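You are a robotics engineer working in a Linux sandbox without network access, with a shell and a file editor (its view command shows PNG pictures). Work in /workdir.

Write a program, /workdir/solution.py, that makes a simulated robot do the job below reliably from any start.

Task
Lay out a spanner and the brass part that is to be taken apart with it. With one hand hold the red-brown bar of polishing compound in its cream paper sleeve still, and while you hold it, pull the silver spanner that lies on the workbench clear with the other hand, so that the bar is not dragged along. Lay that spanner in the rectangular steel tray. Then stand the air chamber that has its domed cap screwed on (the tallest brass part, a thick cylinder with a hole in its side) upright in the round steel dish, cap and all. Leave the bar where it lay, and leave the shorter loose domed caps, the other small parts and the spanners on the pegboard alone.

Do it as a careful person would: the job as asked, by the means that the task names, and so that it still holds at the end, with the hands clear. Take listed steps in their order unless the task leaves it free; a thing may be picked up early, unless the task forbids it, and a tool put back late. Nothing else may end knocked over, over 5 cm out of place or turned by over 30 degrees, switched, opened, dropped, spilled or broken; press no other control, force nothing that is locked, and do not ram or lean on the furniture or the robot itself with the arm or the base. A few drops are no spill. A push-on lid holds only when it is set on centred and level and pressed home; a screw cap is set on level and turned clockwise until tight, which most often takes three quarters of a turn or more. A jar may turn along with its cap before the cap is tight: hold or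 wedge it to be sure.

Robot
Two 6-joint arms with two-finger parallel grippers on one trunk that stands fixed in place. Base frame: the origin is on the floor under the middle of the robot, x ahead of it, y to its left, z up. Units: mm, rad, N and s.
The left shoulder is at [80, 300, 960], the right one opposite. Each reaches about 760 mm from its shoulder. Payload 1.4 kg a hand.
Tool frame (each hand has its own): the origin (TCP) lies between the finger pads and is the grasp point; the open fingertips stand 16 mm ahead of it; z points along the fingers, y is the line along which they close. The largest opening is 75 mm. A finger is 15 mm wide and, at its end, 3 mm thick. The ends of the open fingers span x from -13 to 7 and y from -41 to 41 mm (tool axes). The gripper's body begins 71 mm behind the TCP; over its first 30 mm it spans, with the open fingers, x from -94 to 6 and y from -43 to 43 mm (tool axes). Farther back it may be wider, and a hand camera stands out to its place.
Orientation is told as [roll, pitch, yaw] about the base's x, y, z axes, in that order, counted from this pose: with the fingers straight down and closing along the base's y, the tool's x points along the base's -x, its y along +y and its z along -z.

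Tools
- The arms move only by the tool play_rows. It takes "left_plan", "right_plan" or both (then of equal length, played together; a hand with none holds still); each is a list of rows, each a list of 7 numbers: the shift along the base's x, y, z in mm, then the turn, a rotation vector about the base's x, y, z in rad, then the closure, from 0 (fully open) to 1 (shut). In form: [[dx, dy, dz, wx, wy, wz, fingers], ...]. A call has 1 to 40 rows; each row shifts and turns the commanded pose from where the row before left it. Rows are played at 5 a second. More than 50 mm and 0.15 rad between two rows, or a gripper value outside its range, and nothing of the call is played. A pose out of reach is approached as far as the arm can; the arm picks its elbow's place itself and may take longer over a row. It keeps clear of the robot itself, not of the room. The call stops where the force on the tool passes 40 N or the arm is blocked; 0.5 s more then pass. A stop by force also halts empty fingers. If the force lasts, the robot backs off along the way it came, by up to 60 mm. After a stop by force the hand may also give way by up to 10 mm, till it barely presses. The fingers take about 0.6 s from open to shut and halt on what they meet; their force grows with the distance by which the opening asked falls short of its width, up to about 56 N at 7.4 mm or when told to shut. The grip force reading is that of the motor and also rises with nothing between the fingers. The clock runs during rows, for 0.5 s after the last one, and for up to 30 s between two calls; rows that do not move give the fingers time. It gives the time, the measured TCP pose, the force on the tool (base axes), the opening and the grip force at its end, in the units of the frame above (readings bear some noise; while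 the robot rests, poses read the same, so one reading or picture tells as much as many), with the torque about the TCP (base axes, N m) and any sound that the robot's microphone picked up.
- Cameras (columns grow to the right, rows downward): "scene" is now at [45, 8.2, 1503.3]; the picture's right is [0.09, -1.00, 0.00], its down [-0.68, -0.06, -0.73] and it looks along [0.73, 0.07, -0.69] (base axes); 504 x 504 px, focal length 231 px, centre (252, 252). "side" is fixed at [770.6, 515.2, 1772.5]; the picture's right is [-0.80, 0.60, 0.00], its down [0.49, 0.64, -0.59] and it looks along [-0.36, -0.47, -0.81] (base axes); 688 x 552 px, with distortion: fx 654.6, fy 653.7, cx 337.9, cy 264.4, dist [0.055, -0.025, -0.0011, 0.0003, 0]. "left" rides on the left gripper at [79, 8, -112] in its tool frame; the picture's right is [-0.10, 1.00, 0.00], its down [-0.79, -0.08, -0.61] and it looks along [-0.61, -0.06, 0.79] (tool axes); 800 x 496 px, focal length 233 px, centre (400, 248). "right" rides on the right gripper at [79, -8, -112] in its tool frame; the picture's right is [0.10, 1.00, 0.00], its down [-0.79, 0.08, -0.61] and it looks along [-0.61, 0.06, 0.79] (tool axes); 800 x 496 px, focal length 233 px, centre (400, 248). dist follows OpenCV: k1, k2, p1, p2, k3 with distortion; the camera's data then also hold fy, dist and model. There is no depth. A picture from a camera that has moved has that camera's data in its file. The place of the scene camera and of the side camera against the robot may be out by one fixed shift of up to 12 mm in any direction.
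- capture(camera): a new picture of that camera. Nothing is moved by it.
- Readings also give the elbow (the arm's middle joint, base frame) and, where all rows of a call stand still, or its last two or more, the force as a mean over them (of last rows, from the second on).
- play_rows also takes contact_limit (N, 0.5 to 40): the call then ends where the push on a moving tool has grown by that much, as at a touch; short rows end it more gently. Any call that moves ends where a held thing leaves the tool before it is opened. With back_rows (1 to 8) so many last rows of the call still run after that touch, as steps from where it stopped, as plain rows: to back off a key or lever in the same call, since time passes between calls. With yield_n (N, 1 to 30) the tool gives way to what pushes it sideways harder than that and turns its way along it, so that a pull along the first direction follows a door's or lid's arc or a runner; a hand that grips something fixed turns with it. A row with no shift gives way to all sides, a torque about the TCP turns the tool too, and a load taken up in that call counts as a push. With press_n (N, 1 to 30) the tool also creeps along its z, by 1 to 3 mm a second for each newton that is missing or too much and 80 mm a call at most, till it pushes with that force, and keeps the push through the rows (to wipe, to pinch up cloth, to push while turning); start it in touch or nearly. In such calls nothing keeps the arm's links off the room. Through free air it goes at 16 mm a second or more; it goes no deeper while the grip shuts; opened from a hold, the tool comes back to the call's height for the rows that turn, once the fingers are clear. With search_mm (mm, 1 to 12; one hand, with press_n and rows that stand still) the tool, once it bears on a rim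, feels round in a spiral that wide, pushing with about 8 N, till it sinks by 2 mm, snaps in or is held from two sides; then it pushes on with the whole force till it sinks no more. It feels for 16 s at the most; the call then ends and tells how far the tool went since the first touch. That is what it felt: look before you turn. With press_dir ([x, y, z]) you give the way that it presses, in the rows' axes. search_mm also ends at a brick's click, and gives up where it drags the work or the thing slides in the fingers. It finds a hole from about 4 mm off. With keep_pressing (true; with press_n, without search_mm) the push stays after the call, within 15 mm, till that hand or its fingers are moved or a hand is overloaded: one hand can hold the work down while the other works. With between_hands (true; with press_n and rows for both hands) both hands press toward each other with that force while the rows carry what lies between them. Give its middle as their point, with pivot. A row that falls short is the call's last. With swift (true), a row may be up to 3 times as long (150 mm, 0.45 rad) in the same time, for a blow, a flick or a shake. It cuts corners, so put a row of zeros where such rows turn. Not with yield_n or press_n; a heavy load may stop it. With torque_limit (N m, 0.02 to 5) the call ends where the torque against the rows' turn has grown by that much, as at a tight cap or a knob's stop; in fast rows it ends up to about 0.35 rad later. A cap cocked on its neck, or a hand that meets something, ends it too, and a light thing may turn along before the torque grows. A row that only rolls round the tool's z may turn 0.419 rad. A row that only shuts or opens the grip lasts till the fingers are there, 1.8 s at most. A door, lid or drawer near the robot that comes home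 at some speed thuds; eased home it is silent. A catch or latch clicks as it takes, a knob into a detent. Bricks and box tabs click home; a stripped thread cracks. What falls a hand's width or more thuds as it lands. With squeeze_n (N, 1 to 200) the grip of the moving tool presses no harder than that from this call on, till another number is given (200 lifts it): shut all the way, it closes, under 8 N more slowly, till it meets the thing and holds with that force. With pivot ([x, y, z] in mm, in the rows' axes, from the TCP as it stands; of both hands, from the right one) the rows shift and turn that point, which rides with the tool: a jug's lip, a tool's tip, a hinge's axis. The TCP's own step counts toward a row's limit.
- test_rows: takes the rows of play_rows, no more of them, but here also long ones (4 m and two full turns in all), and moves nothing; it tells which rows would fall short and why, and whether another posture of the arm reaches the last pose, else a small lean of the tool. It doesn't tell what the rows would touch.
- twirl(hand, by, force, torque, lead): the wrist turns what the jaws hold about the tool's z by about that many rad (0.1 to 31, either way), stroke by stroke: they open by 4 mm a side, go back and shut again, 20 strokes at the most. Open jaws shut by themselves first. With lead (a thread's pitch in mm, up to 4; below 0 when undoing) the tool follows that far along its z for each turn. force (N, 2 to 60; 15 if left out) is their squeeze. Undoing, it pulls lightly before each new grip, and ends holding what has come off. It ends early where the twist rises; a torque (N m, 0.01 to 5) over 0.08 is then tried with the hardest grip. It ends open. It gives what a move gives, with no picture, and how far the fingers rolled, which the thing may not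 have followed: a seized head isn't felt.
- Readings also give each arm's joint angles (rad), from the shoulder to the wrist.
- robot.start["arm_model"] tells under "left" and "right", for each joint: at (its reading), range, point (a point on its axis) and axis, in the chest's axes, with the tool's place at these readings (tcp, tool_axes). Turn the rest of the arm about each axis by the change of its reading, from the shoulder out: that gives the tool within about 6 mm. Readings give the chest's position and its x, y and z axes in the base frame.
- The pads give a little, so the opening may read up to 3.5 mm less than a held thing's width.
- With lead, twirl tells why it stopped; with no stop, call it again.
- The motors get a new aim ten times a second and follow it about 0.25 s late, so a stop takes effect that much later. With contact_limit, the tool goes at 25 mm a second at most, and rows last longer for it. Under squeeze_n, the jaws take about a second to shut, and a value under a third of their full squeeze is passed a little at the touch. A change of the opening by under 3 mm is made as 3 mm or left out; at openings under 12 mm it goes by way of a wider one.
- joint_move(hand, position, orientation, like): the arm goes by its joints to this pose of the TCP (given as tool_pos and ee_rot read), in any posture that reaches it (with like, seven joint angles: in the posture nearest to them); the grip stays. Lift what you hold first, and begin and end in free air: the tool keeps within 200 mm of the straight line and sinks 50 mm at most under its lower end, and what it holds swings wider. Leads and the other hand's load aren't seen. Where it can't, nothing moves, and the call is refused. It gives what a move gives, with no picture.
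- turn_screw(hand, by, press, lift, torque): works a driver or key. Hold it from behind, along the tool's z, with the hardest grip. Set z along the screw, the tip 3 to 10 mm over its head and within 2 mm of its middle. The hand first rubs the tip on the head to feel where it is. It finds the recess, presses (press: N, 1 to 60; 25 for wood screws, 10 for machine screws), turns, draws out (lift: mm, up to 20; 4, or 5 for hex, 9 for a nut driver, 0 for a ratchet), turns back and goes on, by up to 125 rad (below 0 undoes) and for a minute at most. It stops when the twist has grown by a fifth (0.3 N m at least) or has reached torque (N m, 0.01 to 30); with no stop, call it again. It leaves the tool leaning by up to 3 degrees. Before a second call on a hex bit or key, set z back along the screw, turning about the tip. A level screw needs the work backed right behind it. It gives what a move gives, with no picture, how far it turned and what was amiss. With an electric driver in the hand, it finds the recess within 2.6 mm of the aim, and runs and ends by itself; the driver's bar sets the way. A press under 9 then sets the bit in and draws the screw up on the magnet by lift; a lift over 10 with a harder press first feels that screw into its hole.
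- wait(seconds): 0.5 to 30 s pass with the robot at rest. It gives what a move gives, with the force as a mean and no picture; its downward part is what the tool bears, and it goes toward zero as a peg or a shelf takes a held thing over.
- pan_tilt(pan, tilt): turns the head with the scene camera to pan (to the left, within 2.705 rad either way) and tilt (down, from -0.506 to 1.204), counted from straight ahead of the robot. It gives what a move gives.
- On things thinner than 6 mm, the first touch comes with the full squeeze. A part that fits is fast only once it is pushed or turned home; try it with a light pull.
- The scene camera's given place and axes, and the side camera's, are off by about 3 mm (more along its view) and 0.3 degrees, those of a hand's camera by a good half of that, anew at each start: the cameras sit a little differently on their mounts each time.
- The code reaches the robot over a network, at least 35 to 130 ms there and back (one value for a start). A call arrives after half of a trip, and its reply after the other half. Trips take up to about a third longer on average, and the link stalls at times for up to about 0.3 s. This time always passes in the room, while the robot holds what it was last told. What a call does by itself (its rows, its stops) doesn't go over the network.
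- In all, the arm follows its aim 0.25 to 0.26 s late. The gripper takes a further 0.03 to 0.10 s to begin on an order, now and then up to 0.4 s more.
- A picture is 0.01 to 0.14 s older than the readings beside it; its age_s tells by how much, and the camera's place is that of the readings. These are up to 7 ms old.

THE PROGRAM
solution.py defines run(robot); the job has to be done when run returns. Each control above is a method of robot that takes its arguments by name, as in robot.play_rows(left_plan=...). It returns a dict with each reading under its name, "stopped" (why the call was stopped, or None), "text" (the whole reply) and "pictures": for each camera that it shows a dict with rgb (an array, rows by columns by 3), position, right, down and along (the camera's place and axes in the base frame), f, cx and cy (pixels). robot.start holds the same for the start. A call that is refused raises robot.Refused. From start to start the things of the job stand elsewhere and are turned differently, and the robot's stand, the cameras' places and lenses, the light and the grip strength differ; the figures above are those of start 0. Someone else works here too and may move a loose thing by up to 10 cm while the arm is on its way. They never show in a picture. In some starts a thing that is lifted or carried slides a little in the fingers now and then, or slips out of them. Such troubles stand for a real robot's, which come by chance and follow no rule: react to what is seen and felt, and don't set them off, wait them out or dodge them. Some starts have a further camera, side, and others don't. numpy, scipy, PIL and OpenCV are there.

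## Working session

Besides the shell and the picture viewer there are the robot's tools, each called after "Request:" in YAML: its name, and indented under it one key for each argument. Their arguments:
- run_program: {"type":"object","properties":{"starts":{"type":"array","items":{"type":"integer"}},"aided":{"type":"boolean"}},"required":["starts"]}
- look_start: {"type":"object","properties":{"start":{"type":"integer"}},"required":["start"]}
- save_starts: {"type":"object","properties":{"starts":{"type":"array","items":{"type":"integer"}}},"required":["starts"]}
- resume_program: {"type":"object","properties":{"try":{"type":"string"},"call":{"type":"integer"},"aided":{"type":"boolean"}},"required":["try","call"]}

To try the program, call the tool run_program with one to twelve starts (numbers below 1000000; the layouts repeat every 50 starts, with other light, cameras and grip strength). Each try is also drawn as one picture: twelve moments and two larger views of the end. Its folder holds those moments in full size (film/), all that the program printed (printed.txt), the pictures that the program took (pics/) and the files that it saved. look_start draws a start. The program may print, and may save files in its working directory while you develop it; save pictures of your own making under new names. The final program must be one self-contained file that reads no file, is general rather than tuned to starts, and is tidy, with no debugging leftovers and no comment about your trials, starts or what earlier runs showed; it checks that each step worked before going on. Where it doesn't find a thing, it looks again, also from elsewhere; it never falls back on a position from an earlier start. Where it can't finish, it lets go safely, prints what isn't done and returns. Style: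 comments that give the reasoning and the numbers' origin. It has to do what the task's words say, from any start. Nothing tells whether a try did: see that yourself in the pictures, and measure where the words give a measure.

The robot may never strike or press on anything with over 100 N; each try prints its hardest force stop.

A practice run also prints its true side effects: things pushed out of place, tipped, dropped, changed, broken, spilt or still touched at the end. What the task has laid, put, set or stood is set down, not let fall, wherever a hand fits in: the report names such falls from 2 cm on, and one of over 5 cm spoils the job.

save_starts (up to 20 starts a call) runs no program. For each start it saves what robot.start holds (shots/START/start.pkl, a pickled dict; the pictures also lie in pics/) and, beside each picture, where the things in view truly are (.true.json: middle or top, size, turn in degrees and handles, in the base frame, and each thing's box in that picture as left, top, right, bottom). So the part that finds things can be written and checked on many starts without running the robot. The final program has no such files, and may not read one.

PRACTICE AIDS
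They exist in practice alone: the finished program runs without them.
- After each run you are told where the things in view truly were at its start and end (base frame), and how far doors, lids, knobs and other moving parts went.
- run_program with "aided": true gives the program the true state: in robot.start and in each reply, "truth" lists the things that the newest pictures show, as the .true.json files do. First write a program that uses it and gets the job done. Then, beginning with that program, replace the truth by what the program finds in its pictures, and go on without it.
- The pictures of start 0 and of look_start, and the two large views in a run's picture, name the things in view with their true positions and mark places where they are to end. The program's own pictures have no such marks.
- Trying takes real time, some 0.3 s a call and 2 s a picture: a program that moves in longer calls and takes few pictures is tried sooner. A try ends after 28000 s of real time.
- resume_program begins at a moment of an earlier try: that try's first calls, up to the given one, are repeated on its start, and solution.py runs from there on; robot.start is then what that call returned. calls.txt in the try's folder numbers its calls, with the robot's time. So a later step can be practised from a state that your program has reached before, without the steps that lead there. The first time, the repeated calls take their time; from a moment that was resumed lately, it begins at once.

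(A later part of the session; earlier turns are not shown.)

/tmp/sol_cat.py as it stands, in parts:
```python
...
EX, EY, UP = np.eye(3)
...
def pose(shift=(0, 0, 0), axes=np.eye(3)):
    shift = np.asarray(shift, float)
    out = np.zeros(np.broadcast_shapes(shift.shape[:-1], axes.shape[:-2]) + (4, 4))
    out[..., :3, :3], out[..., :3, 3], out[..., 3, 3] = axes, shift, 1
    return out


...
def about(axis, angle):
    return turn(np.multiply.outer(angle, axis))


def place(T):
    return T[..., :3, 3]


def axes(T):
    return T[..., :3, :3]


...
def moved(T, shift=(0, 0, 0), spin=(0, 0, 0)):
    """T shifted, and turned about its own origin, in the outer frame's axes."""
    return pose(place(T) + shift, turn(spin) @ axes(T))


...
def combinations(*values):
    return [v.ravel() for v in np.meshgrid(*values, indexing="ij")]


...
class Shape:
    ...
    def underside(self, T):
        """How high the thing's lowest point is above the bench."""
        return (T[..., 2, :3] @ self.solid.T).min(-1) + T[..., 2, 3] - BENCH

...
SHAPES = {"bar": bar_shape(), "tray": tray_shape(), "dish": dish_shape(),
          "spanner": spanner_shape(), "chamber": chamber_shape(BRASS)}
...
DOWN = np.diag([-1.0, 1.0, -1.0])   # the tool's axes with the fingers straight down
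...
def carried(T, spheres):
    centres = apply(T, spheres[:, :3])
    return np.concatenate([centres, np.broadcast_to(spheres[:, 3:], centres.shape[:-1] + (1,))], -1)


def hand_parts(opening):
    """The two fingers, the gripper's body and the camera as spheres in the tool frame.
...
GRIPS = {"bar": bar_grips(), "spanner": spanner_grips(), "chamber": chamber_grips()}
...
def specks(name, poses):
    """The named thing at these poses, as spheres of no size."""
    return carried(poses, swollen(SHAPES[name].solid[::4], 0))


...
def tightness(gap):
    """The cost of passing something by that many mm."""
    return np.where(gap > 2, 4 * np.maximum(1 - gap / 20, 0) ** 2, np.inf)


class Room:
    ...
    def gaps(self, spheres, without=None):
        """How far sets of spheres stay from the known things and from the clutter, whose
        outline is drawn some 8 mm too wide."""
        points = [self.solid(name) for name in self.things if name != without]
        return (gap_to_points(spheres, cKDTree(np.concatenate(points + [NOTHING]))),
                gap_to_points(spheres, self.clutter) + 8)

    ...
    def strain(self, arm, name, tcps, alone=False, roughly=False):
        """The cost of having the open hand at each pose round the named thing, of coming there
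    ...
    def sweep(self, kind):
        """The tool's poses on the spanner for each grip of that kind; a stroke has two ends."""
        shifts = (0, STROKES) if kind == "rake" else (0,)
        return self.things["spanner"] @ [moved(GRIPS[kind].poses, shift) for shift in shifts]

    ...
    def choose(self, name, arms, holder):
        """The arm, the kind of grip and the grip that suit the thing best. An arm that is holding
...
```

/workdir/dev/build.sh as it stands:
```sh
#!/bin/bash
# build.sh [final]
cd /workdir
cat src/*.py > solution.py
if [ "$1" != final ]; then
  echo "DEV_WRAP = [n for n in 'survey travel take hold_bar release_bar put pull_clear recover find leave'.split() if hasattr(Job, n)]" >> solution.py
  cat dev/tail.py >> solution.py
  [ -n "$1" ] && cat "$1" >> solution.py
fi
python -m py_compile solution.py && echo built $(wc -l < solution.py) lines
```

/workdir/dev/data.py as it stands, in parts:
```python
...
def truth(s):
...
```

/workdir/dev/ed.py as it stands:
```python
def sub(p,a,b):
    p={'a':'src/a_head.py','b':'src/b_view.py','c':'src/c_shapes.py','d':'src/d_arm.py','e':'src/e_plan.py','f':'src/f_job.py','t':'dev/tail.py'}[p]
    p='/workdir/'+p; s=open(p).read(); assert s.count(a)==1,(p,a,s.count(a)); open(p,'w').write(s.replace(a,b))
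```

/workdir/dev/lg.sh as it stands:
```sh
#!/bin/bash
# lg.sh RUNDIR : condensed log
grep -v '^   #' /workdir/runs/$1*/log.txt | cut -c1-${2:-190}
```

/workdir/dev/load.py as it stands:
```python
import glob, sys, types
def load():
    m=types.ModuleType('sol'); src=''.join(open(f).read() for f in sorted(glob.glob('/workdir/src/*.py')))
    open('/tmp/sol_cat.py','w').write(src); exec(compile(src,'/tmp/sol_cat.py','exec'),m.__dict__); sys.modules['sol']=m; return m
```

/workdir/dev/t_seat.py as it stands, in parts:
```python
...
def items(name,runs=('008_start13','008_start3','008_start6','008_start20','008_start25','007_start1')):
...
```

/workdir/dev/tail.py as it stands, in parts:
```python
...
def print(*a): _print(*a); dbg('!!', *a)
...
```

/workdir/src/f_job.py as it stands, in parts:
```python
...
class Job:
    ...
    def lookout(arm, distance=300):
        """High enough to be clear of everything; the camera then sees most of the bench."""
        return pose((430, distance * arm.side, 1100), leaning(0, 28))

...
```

Request:
run_program:
  starts: [204,254,219,221,203,206]
  aided: true

```text
start 204: the program ran to its end; ended at 204 s after 115 calls; force stops 0; side effects: none; picture: runs/029_start204/film.png
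truly, at the start (base frame, mm): bar of polishing compound middle [515.0, 117.0, 893.0], turned 11.0 degrees; 13 mm spanner middle [399.0, -21.0, 884.0], turned -84.0 degrees; parts tray top [506.0, -273.0, 884.0], turned 89.0 degrees; air chamber middle [500.0, 240.0, 901.0], turned -90.0 degrees; dish top [421.0, 482.0, 894.0], turned -127.0 degrees; domed cap middle [500.0, 240.0, 942.0], turned -90.0 degrees; steel parts dish middle [421.0, 482.0, 901.0], turned -127.0 degrees; threaded pipe nipple middle [588.0, 298.0, 886.0], turned -77.0 degrees; threaded pipe nipple middle [593.0, 286.0, 886.0], turned -77.0 degrees; threaded pipe nipple middle [599.0, 274.0, 886.0], turned -77.0 degrees; brass tube brush middle [460.0, -689.0, 887.0], turned -98.0 degrees; threaded pipe nipple middle [602.0, 260.0, 886.0], turned -81.0 degrees; threaded pipe nipple middle [603.0, 247.0, 886.0], turned -81.0 degrees; threaded pipe nipple middle [609.0, 235.0, 886.0], turned -79.0 degrees; threaded pipe nipple middle [610.0, 222.0, 886.0], turned -80.0 degrees; threaded pipe nipple middle [612.0, 209.0, 886.0], turned -79.0 degrees
truly, at the end (base frame, mm): bar of polishing compound middle [515.0, 116.0, 893.0], turned 10.0 degrees; 13 mm spanner middle [500.0, -272.0, 888.0], turned -118.0 degrees; parts tray top [504.0, -273.0, 884.0], turned 88.0 degrees; air chamber middle [500.0, 240.0, 901.0], turned -90.0 degrees; dish top [421.0, 482.0, 894.0], turned -127.0 degrees; domed cap middle [500.0, 240.0, 942.0], turned -90.0 degrees; hand pump middle [630.0, -330.0, 1003.0], slid to -0.0 (shut 0.0, open 40.0); clamp ram middle [640.0, -230.0, 1050.0], slid to 0.0 (shut 0.0, open 32.0); steel parts tray middle [504.0, -273.0, 891.0], turned 88.0 degrees; clamp lever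 middle [660.0, -208.0, 1090.0], turned to 0.0 degrees (shut 0.0, open 90.0); sealing pad middle [640.0, -230.0, 983.0], slid to -0.0 (shut 0.0, open 13.0); threaded pipe nipple middle [588.0, 298.0, 886.0], turned -77.0 degrees; threaded pipe nipple middle [593.0, 286.0, 886.0], turned -77.0 degrees; threaded pipe nipple middle [599.0, 274.0, 886.0], turned -77.0 degrees; vent button middle [620.0, -285.0, 912.0], slid to -0.0 (shut 0.0, open 4.0); threaded pipe nipple middle [602.0, 260.0, 886.0], turned -81.0 degrees
truly, parts that move: bristles of the tube brush slides from 0 (shut) to 3 (open) mm: -0 at the start, -0 to -0 on the way, -0 at the end; hand pump slides from 0 (shut) to 40 (open) mm: -0 at the start, -0 to -0 on the way, -0 at the end; vent button slides from 0 (shut) to 4 (open) mm: -0 at the start, -0 to -0 on the way, -0 at the end; clamp ram slides from 0 (shut) to 32 (open) mm: 0 at the start, 0 to 0 on the way, 0 at the end; clamp lever turns from 0 (shut) to 90 (open) degrees: 0 at the start, 0 to 0 on the way, 0 at the end; sealing pad slides from 0 (shut) to 13 (open) mm: -0 at the start, -0 to -0 on the way, -0 at the end
Trying again: the spanner has slipped out.
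Trying again: the spanner has slipped out.
Done: the spanner lies in the tray and the chamber stands in the dish.

start 254: the program ran to its end; ended at 164 s after 94 calls; force stops 0; side effects: none; picture: runs/029_start254/film.png
truly, at the start (base frame, mm): bar of polishing compound middle [515.0, 117.0, 893.0], turned 11.0 degrees; 13 mm spanner middle [399.0, -21.0, 884.0], turned -84.0 degrees; parts tray top [506.0, -273.0, 884.0], turned 89.0 degrees; air chamber middle [500.0, 240.0, 901.0], turned -90.0 degrees; dish top [421.0, 482.0, 894.0], turned -127.0 degrees; domed cap middle [500.0, 240.0, 942.0], turned -90.0 degrees; steel parts dish middle [421.0, 482.0, 901.0], turned -127.0 degrees; threaded pipe nipple middle [588.0, 298.0, 886.0], turned -77.0 degrees; threaded pipe nipple middle [593.0, 286.0, 886.0], turned -77.0 degrees; threaded pipe nipple middle [599.0, 274.0, 886.0], turned -77.0 degrees; brass tube brush middle [460.0, -689.0, 887.0], turned -98.0 degrees; threaded pipe nipple middle [602.0, 260.0, 886.0], turned -81.0 degrees; threaded pipe nipple middle [603.0, 247.0, 886.0], turned -81.0 degrees; threaded pipe nipple middle [609.0, 235.0, 886.0], turned -79.0 degrees; threaded pipe nipple middle [610.0, 222.0, 886.0], turned -80.0 degrees; threaded pipe nipple middle [612.0, 209.0, 886.0], turned -79.0 degrees
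truly, at the end (base frame, mm): bar of polishing compound middle [516.0, 115.0, 893.0], turned 11.0 degrees; 13 mm spanner middle [506.0, -275.0, 888.0], turned -120.0 degrees; parts tray top [506.0, -274.0, 884.0], turned 89.0 degrees; air chamber middle [500.0, 240.0, 901.0], turned -90.0 degrees; dish top [421.0, 482.0, 894.0], turned -127.0 degrees; domed cap middle [500.0, 240.0, 942.0], turned -90.0 degrees; hand pump middle [630.0, -330.0, 1003.0], slid to -0.0 (shut 0.0, open 40.0); clamp ram middle [640.0, -230.0, 1050.0], slid to 0.0 (shut 0.0, open 32.0); steel parts tray middle [506.0, -274.0, 891.0], turned 89.0 degrees; clamp lever middle [660.0, -208.0, 1090.0], turned to 0.0 degrees (shut 0.0, open 90.0); sealing pad middle [640.0, -230.0, 983.0], slid to -0.0 (shut 0.0, open 13.0); vent button middle [620.0, -285.0, 912.0], slid to -0.0 (shut 0.0, open 4.0); threaded pipe nipple middle [588.0, 298.0, 886.0], turned -77.0 degrees; threaded pipe nipple middle [593.0, 286.0, 886.0], turned -77.0 degrees; lid of the wax tin middle [580.0, -420.0, 900.0], turned -90.0 degrees; threaded pipe nipple middle [599.0, 274.0, 886.0], turned -77.0 degrees
truly, parts that move: bristles of the tube brush slides from 0 (shut) to 3 (open) mm: -0 at the start, -0 to -0 on the way, -0 at the end; hand pump slides from 0 (shut) to 40 (open) mm: -0 at the start, -0 to -0 on the way, -0 at the end; vent button slides from 0 (shut) to 4 (open) mm: -0 at the start, -0 to -0 on the way, -0 at the end; clamp ram slides from 0 (shut) to 32 (open) mm: 0 at the start, 0 to 0 on the way, 0 at the end; clamp lever turns from 0 (shut) to 90 (open) degrees: 0 at the start, 0 to 0 on the way, 0 at the end; sealing pad slides from 0 (shut) to 13 (open) mm: -0 at the start, -0 to -0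 on the way, -0 at the end
Trying again: the spanner has slipped out.
Done: the spanner lies in the tray and the chamber stands in the dish.

start 219: the program ran to its end; ended at 244 s after 143 calls; force stops 0; side effects: none; picture: runs/029_start219/film.png
truly, at the start (base frame, mm): bar of polishing compound middle [485.0, 57.0, 893.0], turned -177.0 degrees; 13 mm spanner middle [580.0, -75.0, 884.0], turned -139.0 degrees; parts tray top [524.0, -278.0, 884.0], turned -21.0 degrees; air chamber middle [550.0, 190.0, 901.0], turned -90.0 degrees; dish top [481.0, 381.0, 894.0], turned 84.0 degrees; steel parts dish middle [481.0, 381.0, 901.0], turned 84.0 degrees; steel parts tray middle [524.0, -278.0, 891.0], turned -21.0 degrees; domed cap middle [550.0, 190.0, 942.0], turned -90.0 degrees; threaded pipe nipple middle [638.0, 248.0, 886.0], turned -77.0 degrees; threaded pipe nipple middle [643.0, 236.0, 886.0], turned -77.0 degrees; threaded pipe nipple middle [649.0, 224.0, 886.0], turned -77.0 degrees; threaded pipe nipple middle [652.0, 210.0, 886.0], turned -81.0 degrees; threaded pipe nipple middle [653.0, 197.0, 886.0], turned -81.0 degrees; tin of wax middle [630.0, -470.0, 891.0], turned -90.0 degrees; vent button middle [670.0, -335.0, 912.0], slid to -0.0 (shut 0.0, open 4.0); lid of the wax tin middle [630.0, -470.0, 900.0], turned -90.0 degrees
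truly, at the end (base frame, mm): bar of polishing compound middle [485.0, 58.0, 893.0], turned -178.0 degrees; 13 mm spanner middle [522.0, -278.0, 888.0], turned -171.0 degrees; parts tray top [522.0, -278.0, 884.0], turned -21.0 degrees; air chamber middle [550.0, 190.0, 901.0], turned -90.0 degrees; dish top [481.0, 381.0, 894.0], turned 84.0 degrees; domed cap middle [550.0, 190.0, 942.0], turned -90.0 degrees; steel parts tray middle [522.0, -278.0, 891.0], turned -21.0 degrees; steel parts dish middle [481.0, 381.0, 901.0], turned 84.0 degrees; clamp ram middle [690.0, -280.0, 1050.0], slid to 0.0 (shut 0.0, open 32.0); hand pump middle [680.0, -380.0, 1003.0], slid to -0.0 (shut 0.0, open 40.0); clamp lever middle [710.0, -258.0, 1090.0], turned to 0.0 degrees (shut 0.0, open 90.0); sealing pad middle [690.0, -280.0, 983.0], slid to -0.0 (shut 0.0, open 13.0); vent button middle [670.0, -335.0, 912.0], slid to -0.0 (shut 0.0, open 4.0); threaded pipe nipple middle [638.0, 248.0, 886.0], turned -77.0 degrees; threaded pipe nipple middle [643.0, 236.0, 886.0], turned -77.0 degrees; threaded pipe nipple middle [649.0, 224.0, 886.0], turned -77.0 degrees
truly, parts that move: vent button slides from 0 (shut) to 4 (open) mm: -0 at the start, -0 to -0 on the way, -0 at the end; sealing pad slides from 0 (shut) to 13 (open) mm: -0 at the start, -0 to -0 on the way, -0 at the end; hand pump slides from 0 (shut) to 40 (open) mm: -0 at the start, -0 to -0 on the way, -0 at the end; clamp ram slides from 0 (shut) to 32 (open) mm: 0 at the start, 0 to 0 on the way, 0 at the end; clamp lever turns from 0 (shut) to 90 (open) degrees: 0 at the start, 0 to 0 on the way, 0 at the end
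Trying again: the spanner has slipped out.
Trying again: the spanner has slipped out.
Trying again: the spanner has slipped out.
Done: the spanner lies in the tray and the chamber stands in the dish.

start 221: the program ran to its end; ended at 161 s after 92 calls; force stops 0; side effects: none; picture: runs/029_start221/film.png
truly, at the start (base frame, mm): bar of polishing compound middle [351.0, 96.0, 893.0], turned 127.0 degrees; 13 mm spanner middle [527.0, -115.0, 884.0], turned -171.0 degrees; parts tray top [470.0, -317.0, 884.0], turned -41.0 degrees; air chamber middle [500.0, 190.0, 901.0], turned -90.0 degrees; dish top [389.0, 314.0, 894.0], turned -165.0 degrees; steel parts dish middle [389.0, 314.0, 901.0], turned -165.0 degrees; domed cap middle [500.0, 190.0, 942.0], turned -90.0 degrees; steel parts tray middle [470.0, -317.0, 891.0], turned -41.0 degrees; threaded pipe nipple middle [588.0, 248.0, 886.0], turned -77.0 degrees; threaded pipe nipple middle [593.0, 236.0, 886.0], turned -77.0 degrees; threaded pipe nipple middle [599.0, 224.0, 886.0], turned -77.0 degrees; threaded pipe nipple middle [602.0, 210.0, 886.0], turned -81.0 degrees; threaded pipe nipple middle [603.0, 197.0, 886.0], turned -81.0 degrees; threaded pipe nipple middle [609.0, 185.0, 886.0], turned -79.0 degrees; threaded pipe nipple middle [629.0, 264.0, 886.0], turned -73.0 degrees; threaded pipe nipple middle [610.0, 172.0, 886.0], turned -80.0 degrees
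truly, at the end (base frame, mm): bar of polishing compound middle [348.0, 94.0, 893.0], turned 128.0 degrees; 13 mm spanner middle [469.0, -318.0, 888.0], turned 169.0 degrees; parts tray top [469.0, -318.0, 884.0], turned -40.0 degrees; air chamber middle [500.0, 190.0, 901.0], turned -90.0 degrees; dish top [389.0, 314.0, 894.0], turned -165.0 degrees; domed cap middle [500.0, 190.0, 942.0], turned -90.0 degrees; steel parts dish middle [389.0, 314.0, 901.0], turned -165.0 degrees; steel parts tray middle [469.0, -318.0, 891.0], turned -40.0 degrees; clamp ram middle [640.0, -280.0, 1050.0], slid to 0.0 (shut 0.0, open 32.0); clamp lever middle [660.0, -258.0, 1090.0], turned to 0.0 degrees (shut 0.0, open 90.0); hand pump middle [630.0, -380.0, 1003.0], slid to -0.0 (shut 0.0, open 40.0); sealing pad middle [640.0, -280.0, 983.0], slid to -0.0 (shut 0.0, open 13.0); vent button middle [620.0, -335.0, 912.0], slid to -0.0 (shut 0.0, open 4.0); threaded pipe nipple middle [588.0, 248.0, 886.0], turned -77.0 degrees; threaded pipe nipple middle [593.0, 236.0, 886.0], turned -77.0 degrees; threaded pipe nipple middle [599.0, 224.0, 886.0], turned -77.0 degrees
truly, parts that move: hand pump slides from 0 (shut) to 40 (open) mm: -0 at the start, -0 to -0 on the way, -0 at the end; vent button slides from 0 (shut) to 4 (open) mm: -0 at the start, -0 to -0 on the way, -0 at the end; bristles of the tube brush slides from 0 (shut) to 3 (open) mm: -0 at the start, -0 to -0 on the way, -0 at the end; clamp ram slides from 0 (shut) to 32 (open) mm: 0 at the start, 0 to 0 on the way, 0 at the end; clamp lever turns from 0 (shut) to 90 (open) degrees: 0 at the start, 0 to 0 on the way, 0 at the end; sealing pad slides from 0 (shut) to 13 (open) mm: -0 at the start, -0 to -0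 on the way, -0 at the end; gauge needle turns from 0 (shut) to 275 (open) degrees: -0 at the start, -0 to -0 on the way, -0 at the end
Trying again: the spanner has slipped out.
Done: the spanner lies in the tray and the chamber stands in the dish.

start 203: the program ran to its end; ended at 329 s after 119 calls; force stops 0; side effects: parts tray was pushed out of place; picture: runs/029_start203/film.png
truly, at the start (base frame, mm): bar of polishing compound middle [497.0, 98.0, 893.0], turned -137.0 degrees; 13 mm spanner middle [465.0, -43.0, 884.0], turned -163.0 degrees; parts tray top [425.0, -311.0, 884.0], turned -105.0 degrees; air chamber middle [550.0, 190.0, 901.0], turned -90.0 degrees; dish top [549.0, 389.0, 894.0], turned -72.0 degrees; steel parts tray middle [425.0, -311.0, 891.0], turned -105.0 degrees; steel parts dish middle [549.0, 389.0, 901.0], turned -72.0 degrees; domed cap middle [550.0, 190.0, 942.0], turned -90.0 degrees; threaded pipe nipple middle [638.0, 248.0, 886.0], turned -77.0 degrees; threaded pipe nipple middle [643.0, 236.0, 886.0], turned -77.0 degrees; threaded pipe nipple middle [649.0, 224.0, 886.0], turned -77.0 degrees; threaded pipe nipple middle [652.0, 210.0, 886.0], turned -81.0 degrees; threaded pipe nipple middle [653.0, 197.0, 886.0], turned -81.0 degrees; tin of wax middle [630.0, -470.0, 891.0], turned -90.0 degrees; lid of the wax tin middle [630.0, -470.0, 900.0], turned -90.0 degrees; vent button middle [670.0, -335.0, 912.0], slid to -0.0 (shut 0.0, open 4.0)
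truly, at the end (base frame, mm): bar of polishing compound middle [497.0, 97.0, 893.0], turned -138.0 degrees; 13 mm spanner middle [465.0, -166.0, 884.0], turned 153.0 degrees; parts tray top [430.0, -248.0, 884.0], turned -118.0 degrees; air chamber middle [550.0, 190.0, 901.0], turned -90.0 degrees; dish top [549.0, 389.0, 894.0], turned -72.0 degrees; domed cap middle [550.0, 190.0, 942.0], turned -90.0 degrees; steel parts tray middle [430.0, -248.0, 891.0], turned -118.0 degrees; steel parts dish middle [549.0, 389.0, 901.0], turned -72.0 degrees; clamp ram middle [690.0, -280.0, 1050.0], slid to 0.0 (shut 0.0, open 32.0); hand pump middle [680.0, -380.0, 1003.0], slid to -0.0 (shut 0.0, open 40.0); clamp lever middle [710.0, -258.0, 1090.0], turned to 0.0 degrees (shut 0.0, open 90.0); sealing pad middle [690.0, -280.0, 983.0], slid to -0.0 (shut 0.0, open 13.0); threaded pipe nipple middle [638.0, 248.0, 886.0], turned -77.0 degrees; threaded pipe nipple middle [643.0, 236.0, 886.0], turned -77.0 degrees; vent button middle [670.0, -335.0, 912.0], slid to -0.0 (shut 0.0, open 4.0); threaded pipe nipple middle [649.0, 224.0, 886.0], turned -77.0 degrees
truly, parts that move: vent button slides from 0 (shut) to 4 (open) mm: -0 at the start, -0 to -0 on the way, -0 at the end; sealing pad slides from 0 (shut) to 13 (open) mm: -0 at the start, -0 to -0 on the way, -0 at the end; hand pump slides from 0 (shut) to 40 (open) mm: -0 at the start, -0 to -0 on the way, -0 at the end; clamp ram slides from 0 (shut) to 32 (open) mm: 0 at the start, 0 to 0 on the way, 0 at the end; clamp lever turns from 0 (shut) to 90 (open) degrees: 0 at the start, 0 to 0 on the way, 0 at the end
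Trying again: the spanner has slipped out.
Trying again: there is no grip that would bring the spanner to the tray.
Trying again: there is no grip that would bring the spanner to the tray.
Trying again: the spanner has slipped out.
Trying again: the spanner first had to be raked within reach.
Trying again: there is no grip that would bring the spanner to the tray.
Trying again: there is no grip that would bring the spanner to the tray.
Trying again: there is no grip that would bring the spanner to the tray.
Trying again: there is no grip that would bring the spanner to the tray.
Not done, as there is no grip that would bring the spanner to the tray: the spanner is not in the tray and the chamber is not in the dish.

start 206: the program ran to its end; ended at 159 s after 93 calls; force stops 0; side effects: none; picture: runs/029_start206/film.png
truly, at the start (base frame, mm): bar of polishing compound middle [536.0, 119.0, 893.0], turned -167.0 degrees; 13 mm spanner middle [600.0, -175.0, 884.0], turned 172.0 degrees; parts tray top [452.0, -328.0, 884.0], turned -95.0 degrees; air chamber middle [600.0, 190.0, 901.0], turned -90.0 degrees; dish top [473.0, 355.0, 894.0], turned -123.0 degrees; steel parts tray middle [452.0, -328.0, 891.0], turned -95.0 degrees; steel parts dish middle [473.0, 355.0, 901.0], turned -123.0 degrees; domed cap middle [600.0, 190.0, 942.0], turned -90.0 degrees; threaded pipe nipple middle [688.0, 248.0, 886.0], turned -77.0 degrees; threaded pipe nipple middle [693.0, 236.0, 886.0], turned -77.0 degrees; threaded pipe nipple middle [699.0, 224.0, 886.0], turned -77.0 degrees; threaded pipe nipple middle [702.0, 210.0, 886.0], turned -81.0 degrees; threaded pipe nipple middle [703.0, 197.0, 886.0], turned -81.0 degrees; tin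 of wax middle [680.0, -470.0, 891.0], turned -90.0 degrees; lid of the wax tin middle [680.0, -470.0, 900.0], turned -90.0 degrees; vent button middle [720.0, -335.0, 912.0], slid to -0.0 (shut 0.0, open 4.0)
truly, at the end (base frame, mm): bar of polishing compound middle [537.0, 117.0, 893.0], turned -167.0 degrees; 13 mm spanner middle [455.0, -328.0, 888.0], turned -125.0 degrees; parts tray top [453.0, -328.0, 884.0], turned -94.0 degrees; air chamber middle [600.0, 190.0, 901.0], turned -90.0 degrees; dish top [473.0, 355.0, 894.0], turned -123.0 degrees; steel parts tray middle [453.0, -328.0, 891.0], turned -94.0 degrees; steel parts dish middle [473.0, 355.0, 901.0], turned -123.0 degrees; domed cap middle [600.0, 190.0, 942.0], turned -90.0 degrees; clamp ram middle [740.0, -280.0, 1050.0], slid to 0.0 (shut 0.0, open 32.0); hand pump middle [730.0, -380.0, 1003.0], slid to -0.0 (shut 0.0, open 40.0); sealing pad middle [740.0, -280.0, 983.0], slid to -0.0 (shut 0.0, open 13.0); clamp lever middle [760.0, -258.0, 1090.0], turned to 0.0 degrees (shut 0.0, open 90.0); threaded pipe nipple middle [688.0, 248.0, 886.0], turned -77.0 degrees; threaded pipe nipple middle [693.0, 236.0, 886.0], turned -77.0 degrees; vent button middle [720.0, -335.0, 912.0], slid to -0.0 (shut 0.0, open 4.0); threaded pipe nipple middle [699.0, 224.0, 886.0], turned -77.0 degrees
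truly, parts that move: vent button slides from 0 (shut) to 4 (open) mm: -0 at the start, -0 to -0 on the way, -0 at the end; sealing pad slides from 0 (shut) to 13 (open) mm: -0 at the start, -0 to -0 on the way, -0 at the end; hand pump slides from 0 (shut) to 40 (open) mm: -0 at the start, -0 to -0 on the way, -0 at the end; clamp ram slides from 0 (shut) to 32 (open) mm: 0 at the start, 0 to 0 on the way, 0 at the end; clamp lever turns from 0 (shut) to 90 (open) degrees: 0 at the start, 0 to 0 on the way, 0 at the end
Trying again: the spanner has slipped out.
Done: the spanner lies in the tray and the chamber stands in the dish.
```

```bash
cd /workdir && dev/lg.sh 029_start203 180 | sed -n '30,200p' | grep -v -E "MISSING (dish|chamber)|travel .* 1100" | head -75
```

```text
  look spanner [465.1 -35.3 880. ] y-163 t0 edge 0.51 col 0.29 free 1.00 true [465. -43. 884.] y-163 t1
  descended to -1.7 (until -12), off line 3.9
  gripped 12.2
 103s pull_clear right
 115s put right
  view #42 r m0.55 [-3.7  7.7  0.7] [-1.1 -0.8 -2.1] load spanner [ 463.1 -157.5  919.8] y-162 t1 sc 0.47 slip [2.4 0.1 2.5] 0 true [ 462. -165.  923.] y-163 t1
 117s travel right [ 429.7 -314.   953. ]
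  DROP at row 7
!! Trying again: the spanner has slipped out.
 125s recover spanner the spanner has slip
 132s find 
  view #50 r m0.78 [-4.8  6.2  2.3] [-0.1 -0.8 -2.2]
  found tray [ 426.9 -303.8  880. ] y75 t0 edge 0.59 score 0.59 true [ 425. -311.  891.] y-105 t0
  found spanner [ 452.5 -207.1  879.7] y162 t0 edge 0.60 score 0.60 true [ 452. -214.  884.] y162 t1
!! Trying again: there is no grip that would bring the spanner to the tray.
 150s recover spanner there is no grip tha
 150s release_bar 
 169s find 
  view #56 l m0.78 [-0.6  9.6  8.9] [ 0.4 -3.7  0.3]
  view #57 r m0.79 [-4.6  6.1  2. ] [-0.1 -0.8 -2.2]
  found bar [496.6 105.2 880. ] y-137 t0 edge 0.68 score 0.67 true [497.  97. 893.] y-138 t0
  found tray [ 427.1 -303.8  880. ] y75 t0 edge 0.52 score 0.52 true [ 425. -311.  891.] y-105 t0
  found dish [547.  398.6 880. ] y0 t0 edge 0.54 score 0.51 true [549. 389. 901.] y-72 t0
  found spanner [ 452.5 -207.4  879.7] y162 t0 edge 0.58 score 0.58 true [ 452. -214.  884.] y162 t1
  found chamber [548.7 198.9 880. ] y0 t0 edge 0.41 score 0.31 true [550. 190. 901.] y-90 t0
!! Trying again: there is no grip that would bring the spanner to the tray.
 188s recover spanner there is no grip tha
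 188s release_bar 
 188s find 
  view #59 l m0.78 [-0.5  9.7  8.8] [ 0.4 -3.7  0.3]
  view #60 r m0.79 [-4.5  6.3  2. ] [-0.1 -0.8 -2.2]
  found bar [496.6 105.3 880. ] y-137 t0 edge 0.68 score 0.67 true [497.  97. 893.] y-138 t0
  found tray [ 427.1 -303.5  880. ] y75 t0 edge 0.53 score 0.53 true [ 425. -311.  891.] y-105 t0
  found dish [547.1 398.8 880. ] y0 t0 edge 0.53 score 0.51 true [549. 389. 901.] y-72 t0
  found spanner [ 452.5 -207.2  879.7] y162 t0 edge 0.58 score 0.58 true [ 452. -214.  884.] y162 t1
  found chamber [548.7 198.9 880. ] y0 t0 edge 0.41 score 0.31 true [550. 190. 901.] y-90 t0
 220s take right spanner 4270
  grip u49 z18 yaw180 tilt-6 pitch40
 232s travel right [ 380.5 -176.7  948.8]
  view #63 r m0.63 [-3.6  7.7  2.6] [-0.3 -2.3 -1.8]
  look spanner [ 453.2 -207.9  879.7] y162 t0 edge 0.49 col 0.70 free 0.98 true [ 452. -214.  884.] y162 t1
  descended to +22.6 (until 24), off line 1.1
  view #67 r m0.44 [-3.9  8.7  2.5] [-0.3 -2.4 -1.8]
  look spanner [ 453.2 -207.8  879.7] y163 t0 edge 0.38 col 0.67 free 0.99 true [ 452. -214.  884.] y162 t1
  descended to -1.3 (until -12), off line 1.8
  gripped 15.5
!! Trying again: the spanner has slipped out.
 252s recover spanner the spanner has slip
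 256s release_bar 
 256s find 
  view #81 l m0.78 [-0.6 10.   9. ] [ 0.3 -3.7  0.3]
  view #82 r m0.80 [-4.9  6.7  2.4] [-0.  -0.9 -2.2]
  found bar [496.4 105.4 880. ] y-137 t0 edge 0.68 score 0.67 true [497.  97. 893.] y-138 t0
  found tray [ 426.4 -305.6  880. ] y76 t0 edge 0.53 score 0.53 true [ 425. -312.  891.] y-105 t0
  found dish [548.5 399.  880. ] y0 t0 edge 0.54 score 0.53 true [549. 389. 901.] y-72 t0
  found spanner [ 446.5 -211.6  879.7] y163 t0 edge 0.54 score 0.49 true [ 444. -218.  884.] y163 t1
  found chamber [548.8 198.2 880. ] y0 t0 edge 0.42 score 0.33 true [550. 190. 901.] y-90 t0
  grip RAKE right u36 v26 yaw105 tilt0 pitch12
 294s travel right [ 404.6 -219.9  951.5]
  view #85 r m0.67 [0.9 8.3 2.8] [-1.6 -1.2 -2. ]
  look spanner [ 444.6 -212.   879.7] y163 t0 edge 0.67 col 0.78 free 1.00 true [ 444. -218.  884.] y163 t1
  descended to +25.4 (until 24), off line 0.6
  view #89 r m0.65 [-3.4  9.2  4.5] [-1.3 -1.6 -1.2]
  look spanner [ 440.9 -212.5  879.7] y163 t0 edge 0.63 col 0.67 free 1.00 true [ 444. -218.  884.] y163 t1
  descended to +6.7 (until -12), off line 0.5
  predicted spanner [ 457.9 -182.8  879.7] y137 t0
!! Trying again: the spanner first had to be raked within reach.
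 321s recover spanner the spanner first ha
 327s release_bar 
 327s find 
  view #109 l m0.79 [-0.7 10.1  9. ] [ 0.3 -3.7  0.3]
  view #110 r m0.77 [-4.4  6.9  2. ] [-0.2 -0.8 -2.2]
  found bar [496.6 105.3 880. ] y-137 t0 edge 0.68 score 0.67 true [497.  97. 893.] y-138 t0
  found tray [ 428.3 -241.2  880. ] y62 t0 edge 0.64 score 0.58 true [ 430. -248.  891.] y-118 t0
  found dish [547.  398.8 880. ] y0 t0 edge 0.54 score 0.52 true [549. 389. 901.] y-72 t0
```

View /workdir/runs/029_start203/film.png

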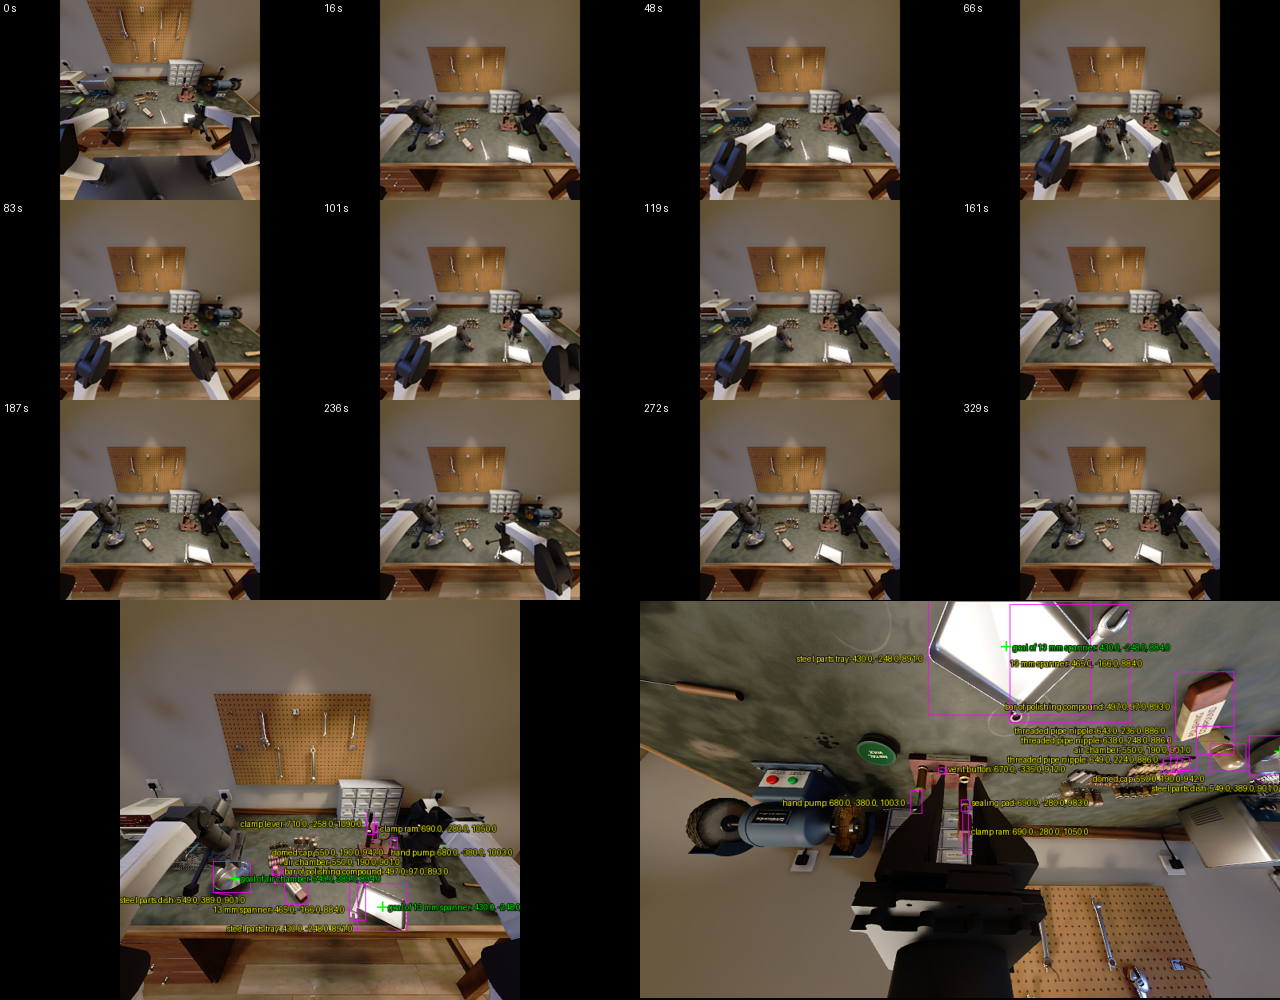

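```bash
cd /workdir && cat > dev/e_tmp.py <<'E'
import glob,re
n=0
for f in sorted(glob.glob('/workdir/runs/0[12]*/log.txt')):
    L=open(f).read().split('\n'); n+=1
    for i,l in enumerate(L):
        if 'slipped out' in l and l.startswith('!!'):
            ctx=[x for x in L[max(0,i-30):i] if not x.startswith('   #')]
            if 'DROP' in ctx[-1]: continue
            print(f.split('/')[-2], l[21:29], '|', ctx[-1][:40], '|', L[i-1][3:75])
print(n)
E
python dev/e_tmp.py; sed -n '/#68 /,/recover/p' runs/029_start203/log.txt | cut -c1-150
```

```text
013_start13 spanner  |   88s pull_clear right | #42 r n5 d[ 0.  -0.  42.5] -> [ 566.8 -124.7  945.8] F[0.6 0.2 0.7] op0.
013_start23 spanner  |   81s pull_clear right | #41 r n5 d[ 0.   0.  42.4] -> [ 598.2 -190.5  943.2] F[ 0.2 -0.3  0.2] o
014_start51 spanner  |  122s pull_clear right | #43 r n12 d[  45.9 -110.9    0. ] -> [402.5 -48.7 911.7] F[-1.8 -0.4 -0.
014_start54 spanner  |  118s pull_clear right | #41 r n12 d[   0. -120.    0.] -> [401.3 -87.1 904.9] F[-0.2  0.8 -0.4] 
014_start54 spanner  |  217s pull_clear right | #66 r n12 d[ -45.9 -110.9    0. ] -> [ 360.4 -146.9  906.9] F[0.9 0.9 0.
017_start109 spanner  |   95s travel right [ 432.  -430.3  951.8 | #45 r n20 d[ -60.  -134.3   11.1] -> [ 466.  -386.3  984.8] F[ 1.1  0.9 
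017_start109 spanner  |  187s recover spanner stopped in row 3 ( | #72 r n4 d[ 0.   0.  34.2] -> [ 456.6 -358.   931.9] F[-3.5  0.7 -2.8] o
017_start56 spanner  |   83s pull_clear right | #44 r n9 d[-83.1 -34.4   0. ] -> [ 523.4 -204.2  904.8] F[ 0.1  0.1 -0.3
018_start51 chamber  |  106s travel left [439.5 429.1 978.8] | #30 l n14 d[-106.9  182.4   22.2] -> [ 446.7  415.2 1006.6] F[ 1.  -0.6 
020_start109 spanner  |   99s pull_clear right | #42 r n12 d[   0. -120.    0.] -> [ 496.9 -239.4  912.1] F[-1.   0.6  0.
020_start109 chamber  |  305s travel left [470.7 347.5 977.8] | #116 l n13 d[-56.6 132.3  10.7] -> [480.3 342.3 970.2] F[4.9 0.6 1. ] op
020_start22 chamber  |  246s travel left [547.8 295.  979.9] | #93 l n13 d[-54.2 158.9  23.2] -> [ 577.8  167.6 1016.7] F[ 0.3  0.4 -0.
021_start172 chamber  |   gripped 30.0 | #50 l n3 d[ 4.6  0.9 22.8] -> [568.1 320.  956. ] F[-2.7 -1.7 -0.6] op10
022_start22 spanner  |  106s pull_clear right | #44 r n12 d[   0. -120.    0.] -> [ 653.1 -132.3  897.7] F[-0.3 -0.2  0.
022_start25 chamber  |  225s travel left [475.  421.6 979.6] | #92 l n20 d[-76.8 180.6  23.2] -> [472.4 410.  980.3] F[-0.8  0.5  1.4] 
022_start27 spanner  |  109s pull_clear right | #45 r n9 d[-83.1 -34.4   0. ] -> [520.  -74.9 913.3] F[0.6 1.9 0.4] op0.
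023_start201 chamber  |  317s travel left [452.5 416.5 976. ] | #90 l n13 d[-105.1  181.6   19.9] -> [486.5 334.8 969.8] F[-4.4 -0.4 -2.
023_start201 chamber  |   gripped 30.0 | #128 l n6 d[ 0.   0.  55.2] -> [536.3 311.  944.7] F[-4.3 -0.8 -0.7] op0
025_start213 spanner  |   gripped 12.7 | #152 r n5 d[ 0.   0.  42.6] -> [ 599.4 -222.6  930.9] F[0.  0.2 0.2] op0
025_start213 spanner  |   gripped 14.4 | #240 r n2 d[ 0.7 -0.1  9.9] -> [ 677.9 -220.5  963.6] F[-1.1  0.2 -0.1] 
027_start204 spanner  |  144s pull_clear right | #55 r n12 d[   0. -120.    0.] -> [398.6 -95.4 905.3] F[0.2 0.  0.8] op0
027_start210 spanner  |  217s pull_clear right | #82 r n5 d[ 0.   0.  38.9] -> [540.6 -21.2 947.4] F[-0.1  0.5 -0.8] op0.
027_start210 spanner  |  305s pull_clear right | #113 r n5 d[ 0.   0.  40.5] -> [554.3 -45.6 939.8] F[-1.1 -0.8 -0.2] op0
028_start219 spanner  |   97s pull_clear right | #43 r n7 d[ 23.  -55.4   0. ] -> [590.6 -97.3 920.3] F[9.5 1.7 1.8] op0.
028_start219 spanner  |  175s pull_clear right | #68 r n12 d[-110.9  -45.9    0. ] -> [533.8 -83.1 916.2] F[-1.1 -0.6 -0.
028_start221 spanner  |  104s pull_clear right | #42 r n9 d[ 34.4 -83.1   0. ] -> [ 555.6 -183.9  918.5] F[1.5 1.3 0.5] o
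029_start203 spanner  |   gripped 15.5 | #76 r n4 d[10.9  7.7 23.6] -> [ 411.4 -196.6  942.4] F[-1.  0.  0.] op0.
029_start204 spanner  |   93s pull_clear right | #40 r n12 d[   0. -120.    0.] -> [ 399.1 -102.1  904.5] F[-0.7 -0.6  0.
029_start219 spanner  |   gripped 12.2 | #68 r n5 d[ 0.  0. 45.] -> [ 575.6 -186.6  958.1] F[2.9 1.3 1.8] op0.0 g
029_start219 spanner  |   look tray [ 531.  -272.9  880. ] y159  | #91 r n2 d[ -2.2 -11.5   0. ] -> [ 529.4 -282.2  948.3] F[-0.2  0.6 -1. 
101
   #68 r n3 d[  3.8  -4.6 -10.1] -> [ 398.  -195.8  907.6] F[-1.   0.6  1.6] op24.1 g0  
   #69 r n2 d[ 1.2 -0.4 -6.6] -> [ 399.5 -196.4  900.5] F[-0.5  1.1  2. ] op24.1 g0  
   #70 r n2 d[ 1.4 -0.9 -4.7] -> [ 401.6 -196.6  896. ] F[-0.7  1.7  2.2] op24.1 g0  
   #71 r n2 d[ 0.7 -1.7 -4.8] -> [ 402.8 -196.6  894.4] F[-1.5  3.5  5.6] op23.8 g0  
   #72 r n2 d[ 0.1 -2.1 -4.9] -> [ 402.9 -196.8  894. ] F[-2.7  2.4  9.9] op23.8 g0  
   #73 r n2 d[ 1.5 -1.  -4.7] -> [ 403.1 -196.8  893.9] F[-4.2  2.7 10. ] op23.8 g0  
  descended to -1.3 (until -12), off line 1.8
   #74 r n7 d[0. 0. 0.] {'squeeze_n': 40}-> [ 409.9 -196.6  893.3] F[-4.8 -0.6  7. ] op15.5 g35  
  gripped 15.5
   #75 r n5 d[ 0.   0.  46.9] -> [ 399.  -204.3  916.6] F[-0.3 -0.1 -3.7] op15.5 g34  
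   #76 r n4 d[10.9  7.7 23.6] -> [ 411.4 -196.6  942.4] F[-1.  0.  0.] op0.0 g42 stopped in row 4 (right hand): the held thing left the tool; the comm
!! Trying again: the spanner has slipped out.
 252s recover spanner the spanner has slip
```

```bash
cd /workdir/dev && cat > e_tmp.py <<'E'
from ed import sub
sub('e','''    """Far out, no wrist stands square to a spanner that lies crosswise. The shut fingers then go
    down beside it, 40 mm from its middle, and rake that end round.
''','''    """Far out, no wrist stands square to a spanner that lies crosswise, and close along a wall no
    finger fits in. The shut fingers then go down beside one end, and rake that end round.
''')
sub('e','''    end, side, yaw, pitch, tilt = combinations((1, -1), (1, -1), np.arange(0, 360, 15),
                                               np.arange(0, 49, 12), np.arange(-30, 31, 10))
''','''    offset, side, yaw, pitch, tilt = combinations((40, -40, 75, -75), (1, -1), range(0, 360, 15),
                                                  range(0, 49, 12), range(-30, 31, 10))
''')
sub('e','''    poses = moved(tool, np.outer(40 * end, EX) + np.outer(23 * side, EY) - lowest)
''','''    poses = moved(tool, np.outer(offset, EX) + np.outer((17 + abs(offset) / 6) * side, EY) - lowest)
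''')
sub('e','''    # The spanner bears on its two ends and so turns on the other one, 115 mm away; the stroke of
    # 70 mm spends 13 on coming up to it.
    pivots = np.outer(-75 * end, EX)
    outcomes = pose(pivots, about(UP, -np.arctan(57 / 115) * end * side)) @ pose(-pivots)
''','''    # The spanner bears on its two ends and so turns on the other one. The stroke of 70 mm spends
    # 13 on coming up to it.
    pivots = np.outer(-75 * np.sign(offset), EX)
    angles = -side * np.arctan(57 / (offset - pivots[:, 0]))
    outcomes = pose(pivots, about(UP, angles)) @ pose(-pivots)
''')
sub('e','''        costs = GRIPS["rake"].costs + self.strain(arm, "rake", self.sweep("rake"), alone).sum(0)
        if SHAPES["spanner"].underside(self.things["spanner"]) > 2:
            return costs + np.inf
''','''        ends = self.sweep("rake")
        costs = GRIPS["rake"].costs + self.strain(arm, "rake", ends, alone).sum(0)
        able = np.isfinite(costs)
        if SHAPES["spanner"].underside(self.things["spanner"]) > 2 or not able.any():
            return costs + np.inf
        # On their way the fingers must meet nothing but the spanner.
        fingers = carried(np.linspace(*ends[:, able], 9), np.concatenate(hand_parts(0)[:2]))
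        costs[able] += tightness(self.gaps(fingers, "spanner")[0].min(0))
''')
sub('e','''            gap = min(*self.gaps(points, "spanner"), points[:, 0].min() - self.front_edge)
''','''            # The end that it turns on may stay as close to something as it is.
            points = points[np.linalg.norm(points - before, axis=1) > 15]
            gap = min(*self.gaps(points, "spanner"), points[:, 0].min() - self.front_edge)
''')
sub('e','''        for outcome in np.unique(RAKED''','''        before = specks("spanner", self.things["spanner"])
        for outcome in np.unique(RAKED''')
E
python e_tmp.py; cat t_plan.py; cat > t_wall.py <<'E'
# what is chosen for a spanner lying along the tray's walls?
from data import *
import sys
np.set_printoptions(precision=1,suppress=True,linewidth=200)
d='/workdir/runs/'+sys.argv[1]; C=pickle.load(open(d+'/calls.pkl','rb'))
class R: start=C[0][2]
job=Job(R()); job.things.update(truth(int(d.split('start')[1]))); job.room.front_edge=job.things['tray'][0,3]-110
for a in job.arms: a.read=job.lookout(a)
tray=job.things['tray']
for nm,(x,y,yaw) in dict(px=(100,0,90),mx=(-100,0,90),py=(0,72,0),my=(0,-72,0)).items():
  for slide in (0,35):
    T=tray@pose((x,y,0),about(UP,np.radians(yaw)))@pose((slide,0,0))
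    if T[1,3]<tray[1,3]: continue
    job.things['spanner']=T; t=time.time(); job.room.narrowing=0
    try:
        arm,kind,g=job.room.choose('spanner',job.arms[1:],None); G=GRIPS[kind].poses[g]
        print(nm,slide,place(T),kind,place(G),Rotation.from_matrix(axes(G)@DOWN).as_euler('ZXY',degrees=True),'%.0fs'%(time.time()-t),flush=True)
    except NoRoom: print(nm,slide,place(T),'none','%.0fs'%(time.time()-t),flush=True)
E
export OMP_NUM_THREADS=1 OPENBLAS_NUM_THREADS=1; (python t_wall.py 029_start203 > /tmp/r1.txt 2>&1 & python t_wall.py 029_start221 > /tmp/r2.txt 2>&1; wait); cat /tmp/r1.txt /tmp/r2.txt
```

```text
import sys; sys.path.insert(0,'dev')
from data import *
import multiprocessing as mp
class R:
    start={h+k:v for h,s in HANDS.items() for k,v in (('_tool_pos',[190,570*s,1040]),('_ee_rot',[0,-.2,1.13*s]),('_opening',75))}
def truth2(s):
    try: return truth(s)
    except Exception: return truth(0)
def desc(name,i):
    G=GRIPS[name].poses[i]; e=Rotation.from_matrix(axes(G)@DOWN).as_euler('ZXY',degrees=True)
    return 'u%3.0f z%2.0f yaw%4.0f t%3.0f p%3.0f'%((G@[-3,0,12,1])[0]+0.01,G[2,3],e[0],e[1],-e[2])
def mkroom(T):
    arms=[Arm(R,h) for h in HANDS]; room=Room(arms); room.things=T; room.front_edge=T['chamber'][0,3]-190
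    return arms,room
def job(s):
    arms,room=mkroom(truth(s)); t=time.time()
    h,hold=room.share_out()
    o=f'{s:2d} '
    if h:
        p=room.other(h); h.read=room.things['bar']@GRIPS['bar'].poses[hold]; h.opening=36; _,kind,pull=room.choose('spanner',[p],h); d=room.bringing(p,kind).min(); d0=room.bringing(p,'spanner').min(); h.note(R.start)
        o+=h.hand[0]+' bar '+desc('bar',hold)+' | %s '%kind[:4]+desc(kind,pull)+' %.1f (%.1f)'%(d,d0)
    o+=' %.1fs'%(time.time()-t); t=time.time()
    return o
    cs=room.bringing(arms[0],'chamber'); o+=' | ch %.1f '%cs.min()+desc('chamber',cs.argmin())+' %.1fs'%(time.time()-t)
    return o
if __name__=='__main__':
  with mp.Pool(2) as p:
    for o in p.imap(job,range(30)): print(o,flush=True)
mx 0 [ 450.9 -214.4  880. ] rake [-78.  -42.5  16. ] [90.  0.  0.] 5s
mx 35 [ 484.7 -223.5  880. ] rake [ 43.  -25.4  17.4] [-30.  10. -12.] 4s
my 0 [ 355.5 -292.4  880. ] none 3s
mx 0 [ 394.5 -251.4  880. ] none 5s
mx 35 [ 417.5 -225.   880. ] rake [ 43.  -23.6  17.5] [-90.   0. -24.] 5s
py 0 [ 517.2 -262.7  880. ] none 2s
py 35 [ 543.7 -285.6  880. ] rake [ 73.3 -32.2  17.4] [-30.  20. -24.] 2s
```

```bash
cd /workdir; export OMP_NUM_THREADS=1 OPENBLAS_NUM_THREADS=1; python dev/t_plan.py | awk '/rake/ || NR%5==0'; dev/build.sh; sed -n 56,60p runs/029_start203/calls.txt | cut -c1-100
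```

```text
 0 l bar u-48 z20 yaw  -0 t -6 p 40 | rake u 39 z17 yaw -90 t-10 p 36 5.8 (12.8) 4.5s
 4 l bar u  0 z17 yaw  -0 t  0 p 20 | span u  4 z17 yaw 180 t  0 p 24 0.3 (0.3) 2.7s
 9 l bar u 48 z29 yaw 180 t 24 p-10 | span u  4 z17 yaw 180 t  0 p 40 1.0 (1.0) 6.7s
10 l bar u 24 z21 yaw  -0 t -6 p 20 | rake u 39 z17 yaw 105 t 20 p 36 6.7 (12.8) 7.9s
14 l bar u  0 z17 yaw  -0 t  0 p 20 | span u  4 z17 yaw 180 t  0 p 16 0.0 (0.0) 2.9s
19 l bar u 24 z17 yaw 180 t  0 p 20 | span u  4 z17 yaw 180 t  0 p 32 0.4 (0.4) 0.7s
23 l bar u 24 z23 yaw 180 t 12 p 20 | rake u 38 z18 yaw-120 t 10 p 24 4.1 (11.8) 10.6s
24 l bar u  0 z17 yaw 180 t  0 p 20 | span u  4 z17 yaw 180 t  0 p 24 0.2 (0.2) 2.0s
29 l bar u 24 z17 yaw  -0 t  0 p 30 | span u  4 z17 yaw  -0 t  0 p 40 0.8 (0.8) 0.5s
built 1911 lines
56 124.6 s capture
57 125.0 s capture
58 140.4 s capture
59 140.6 s capture
60 141.1 s capture
```

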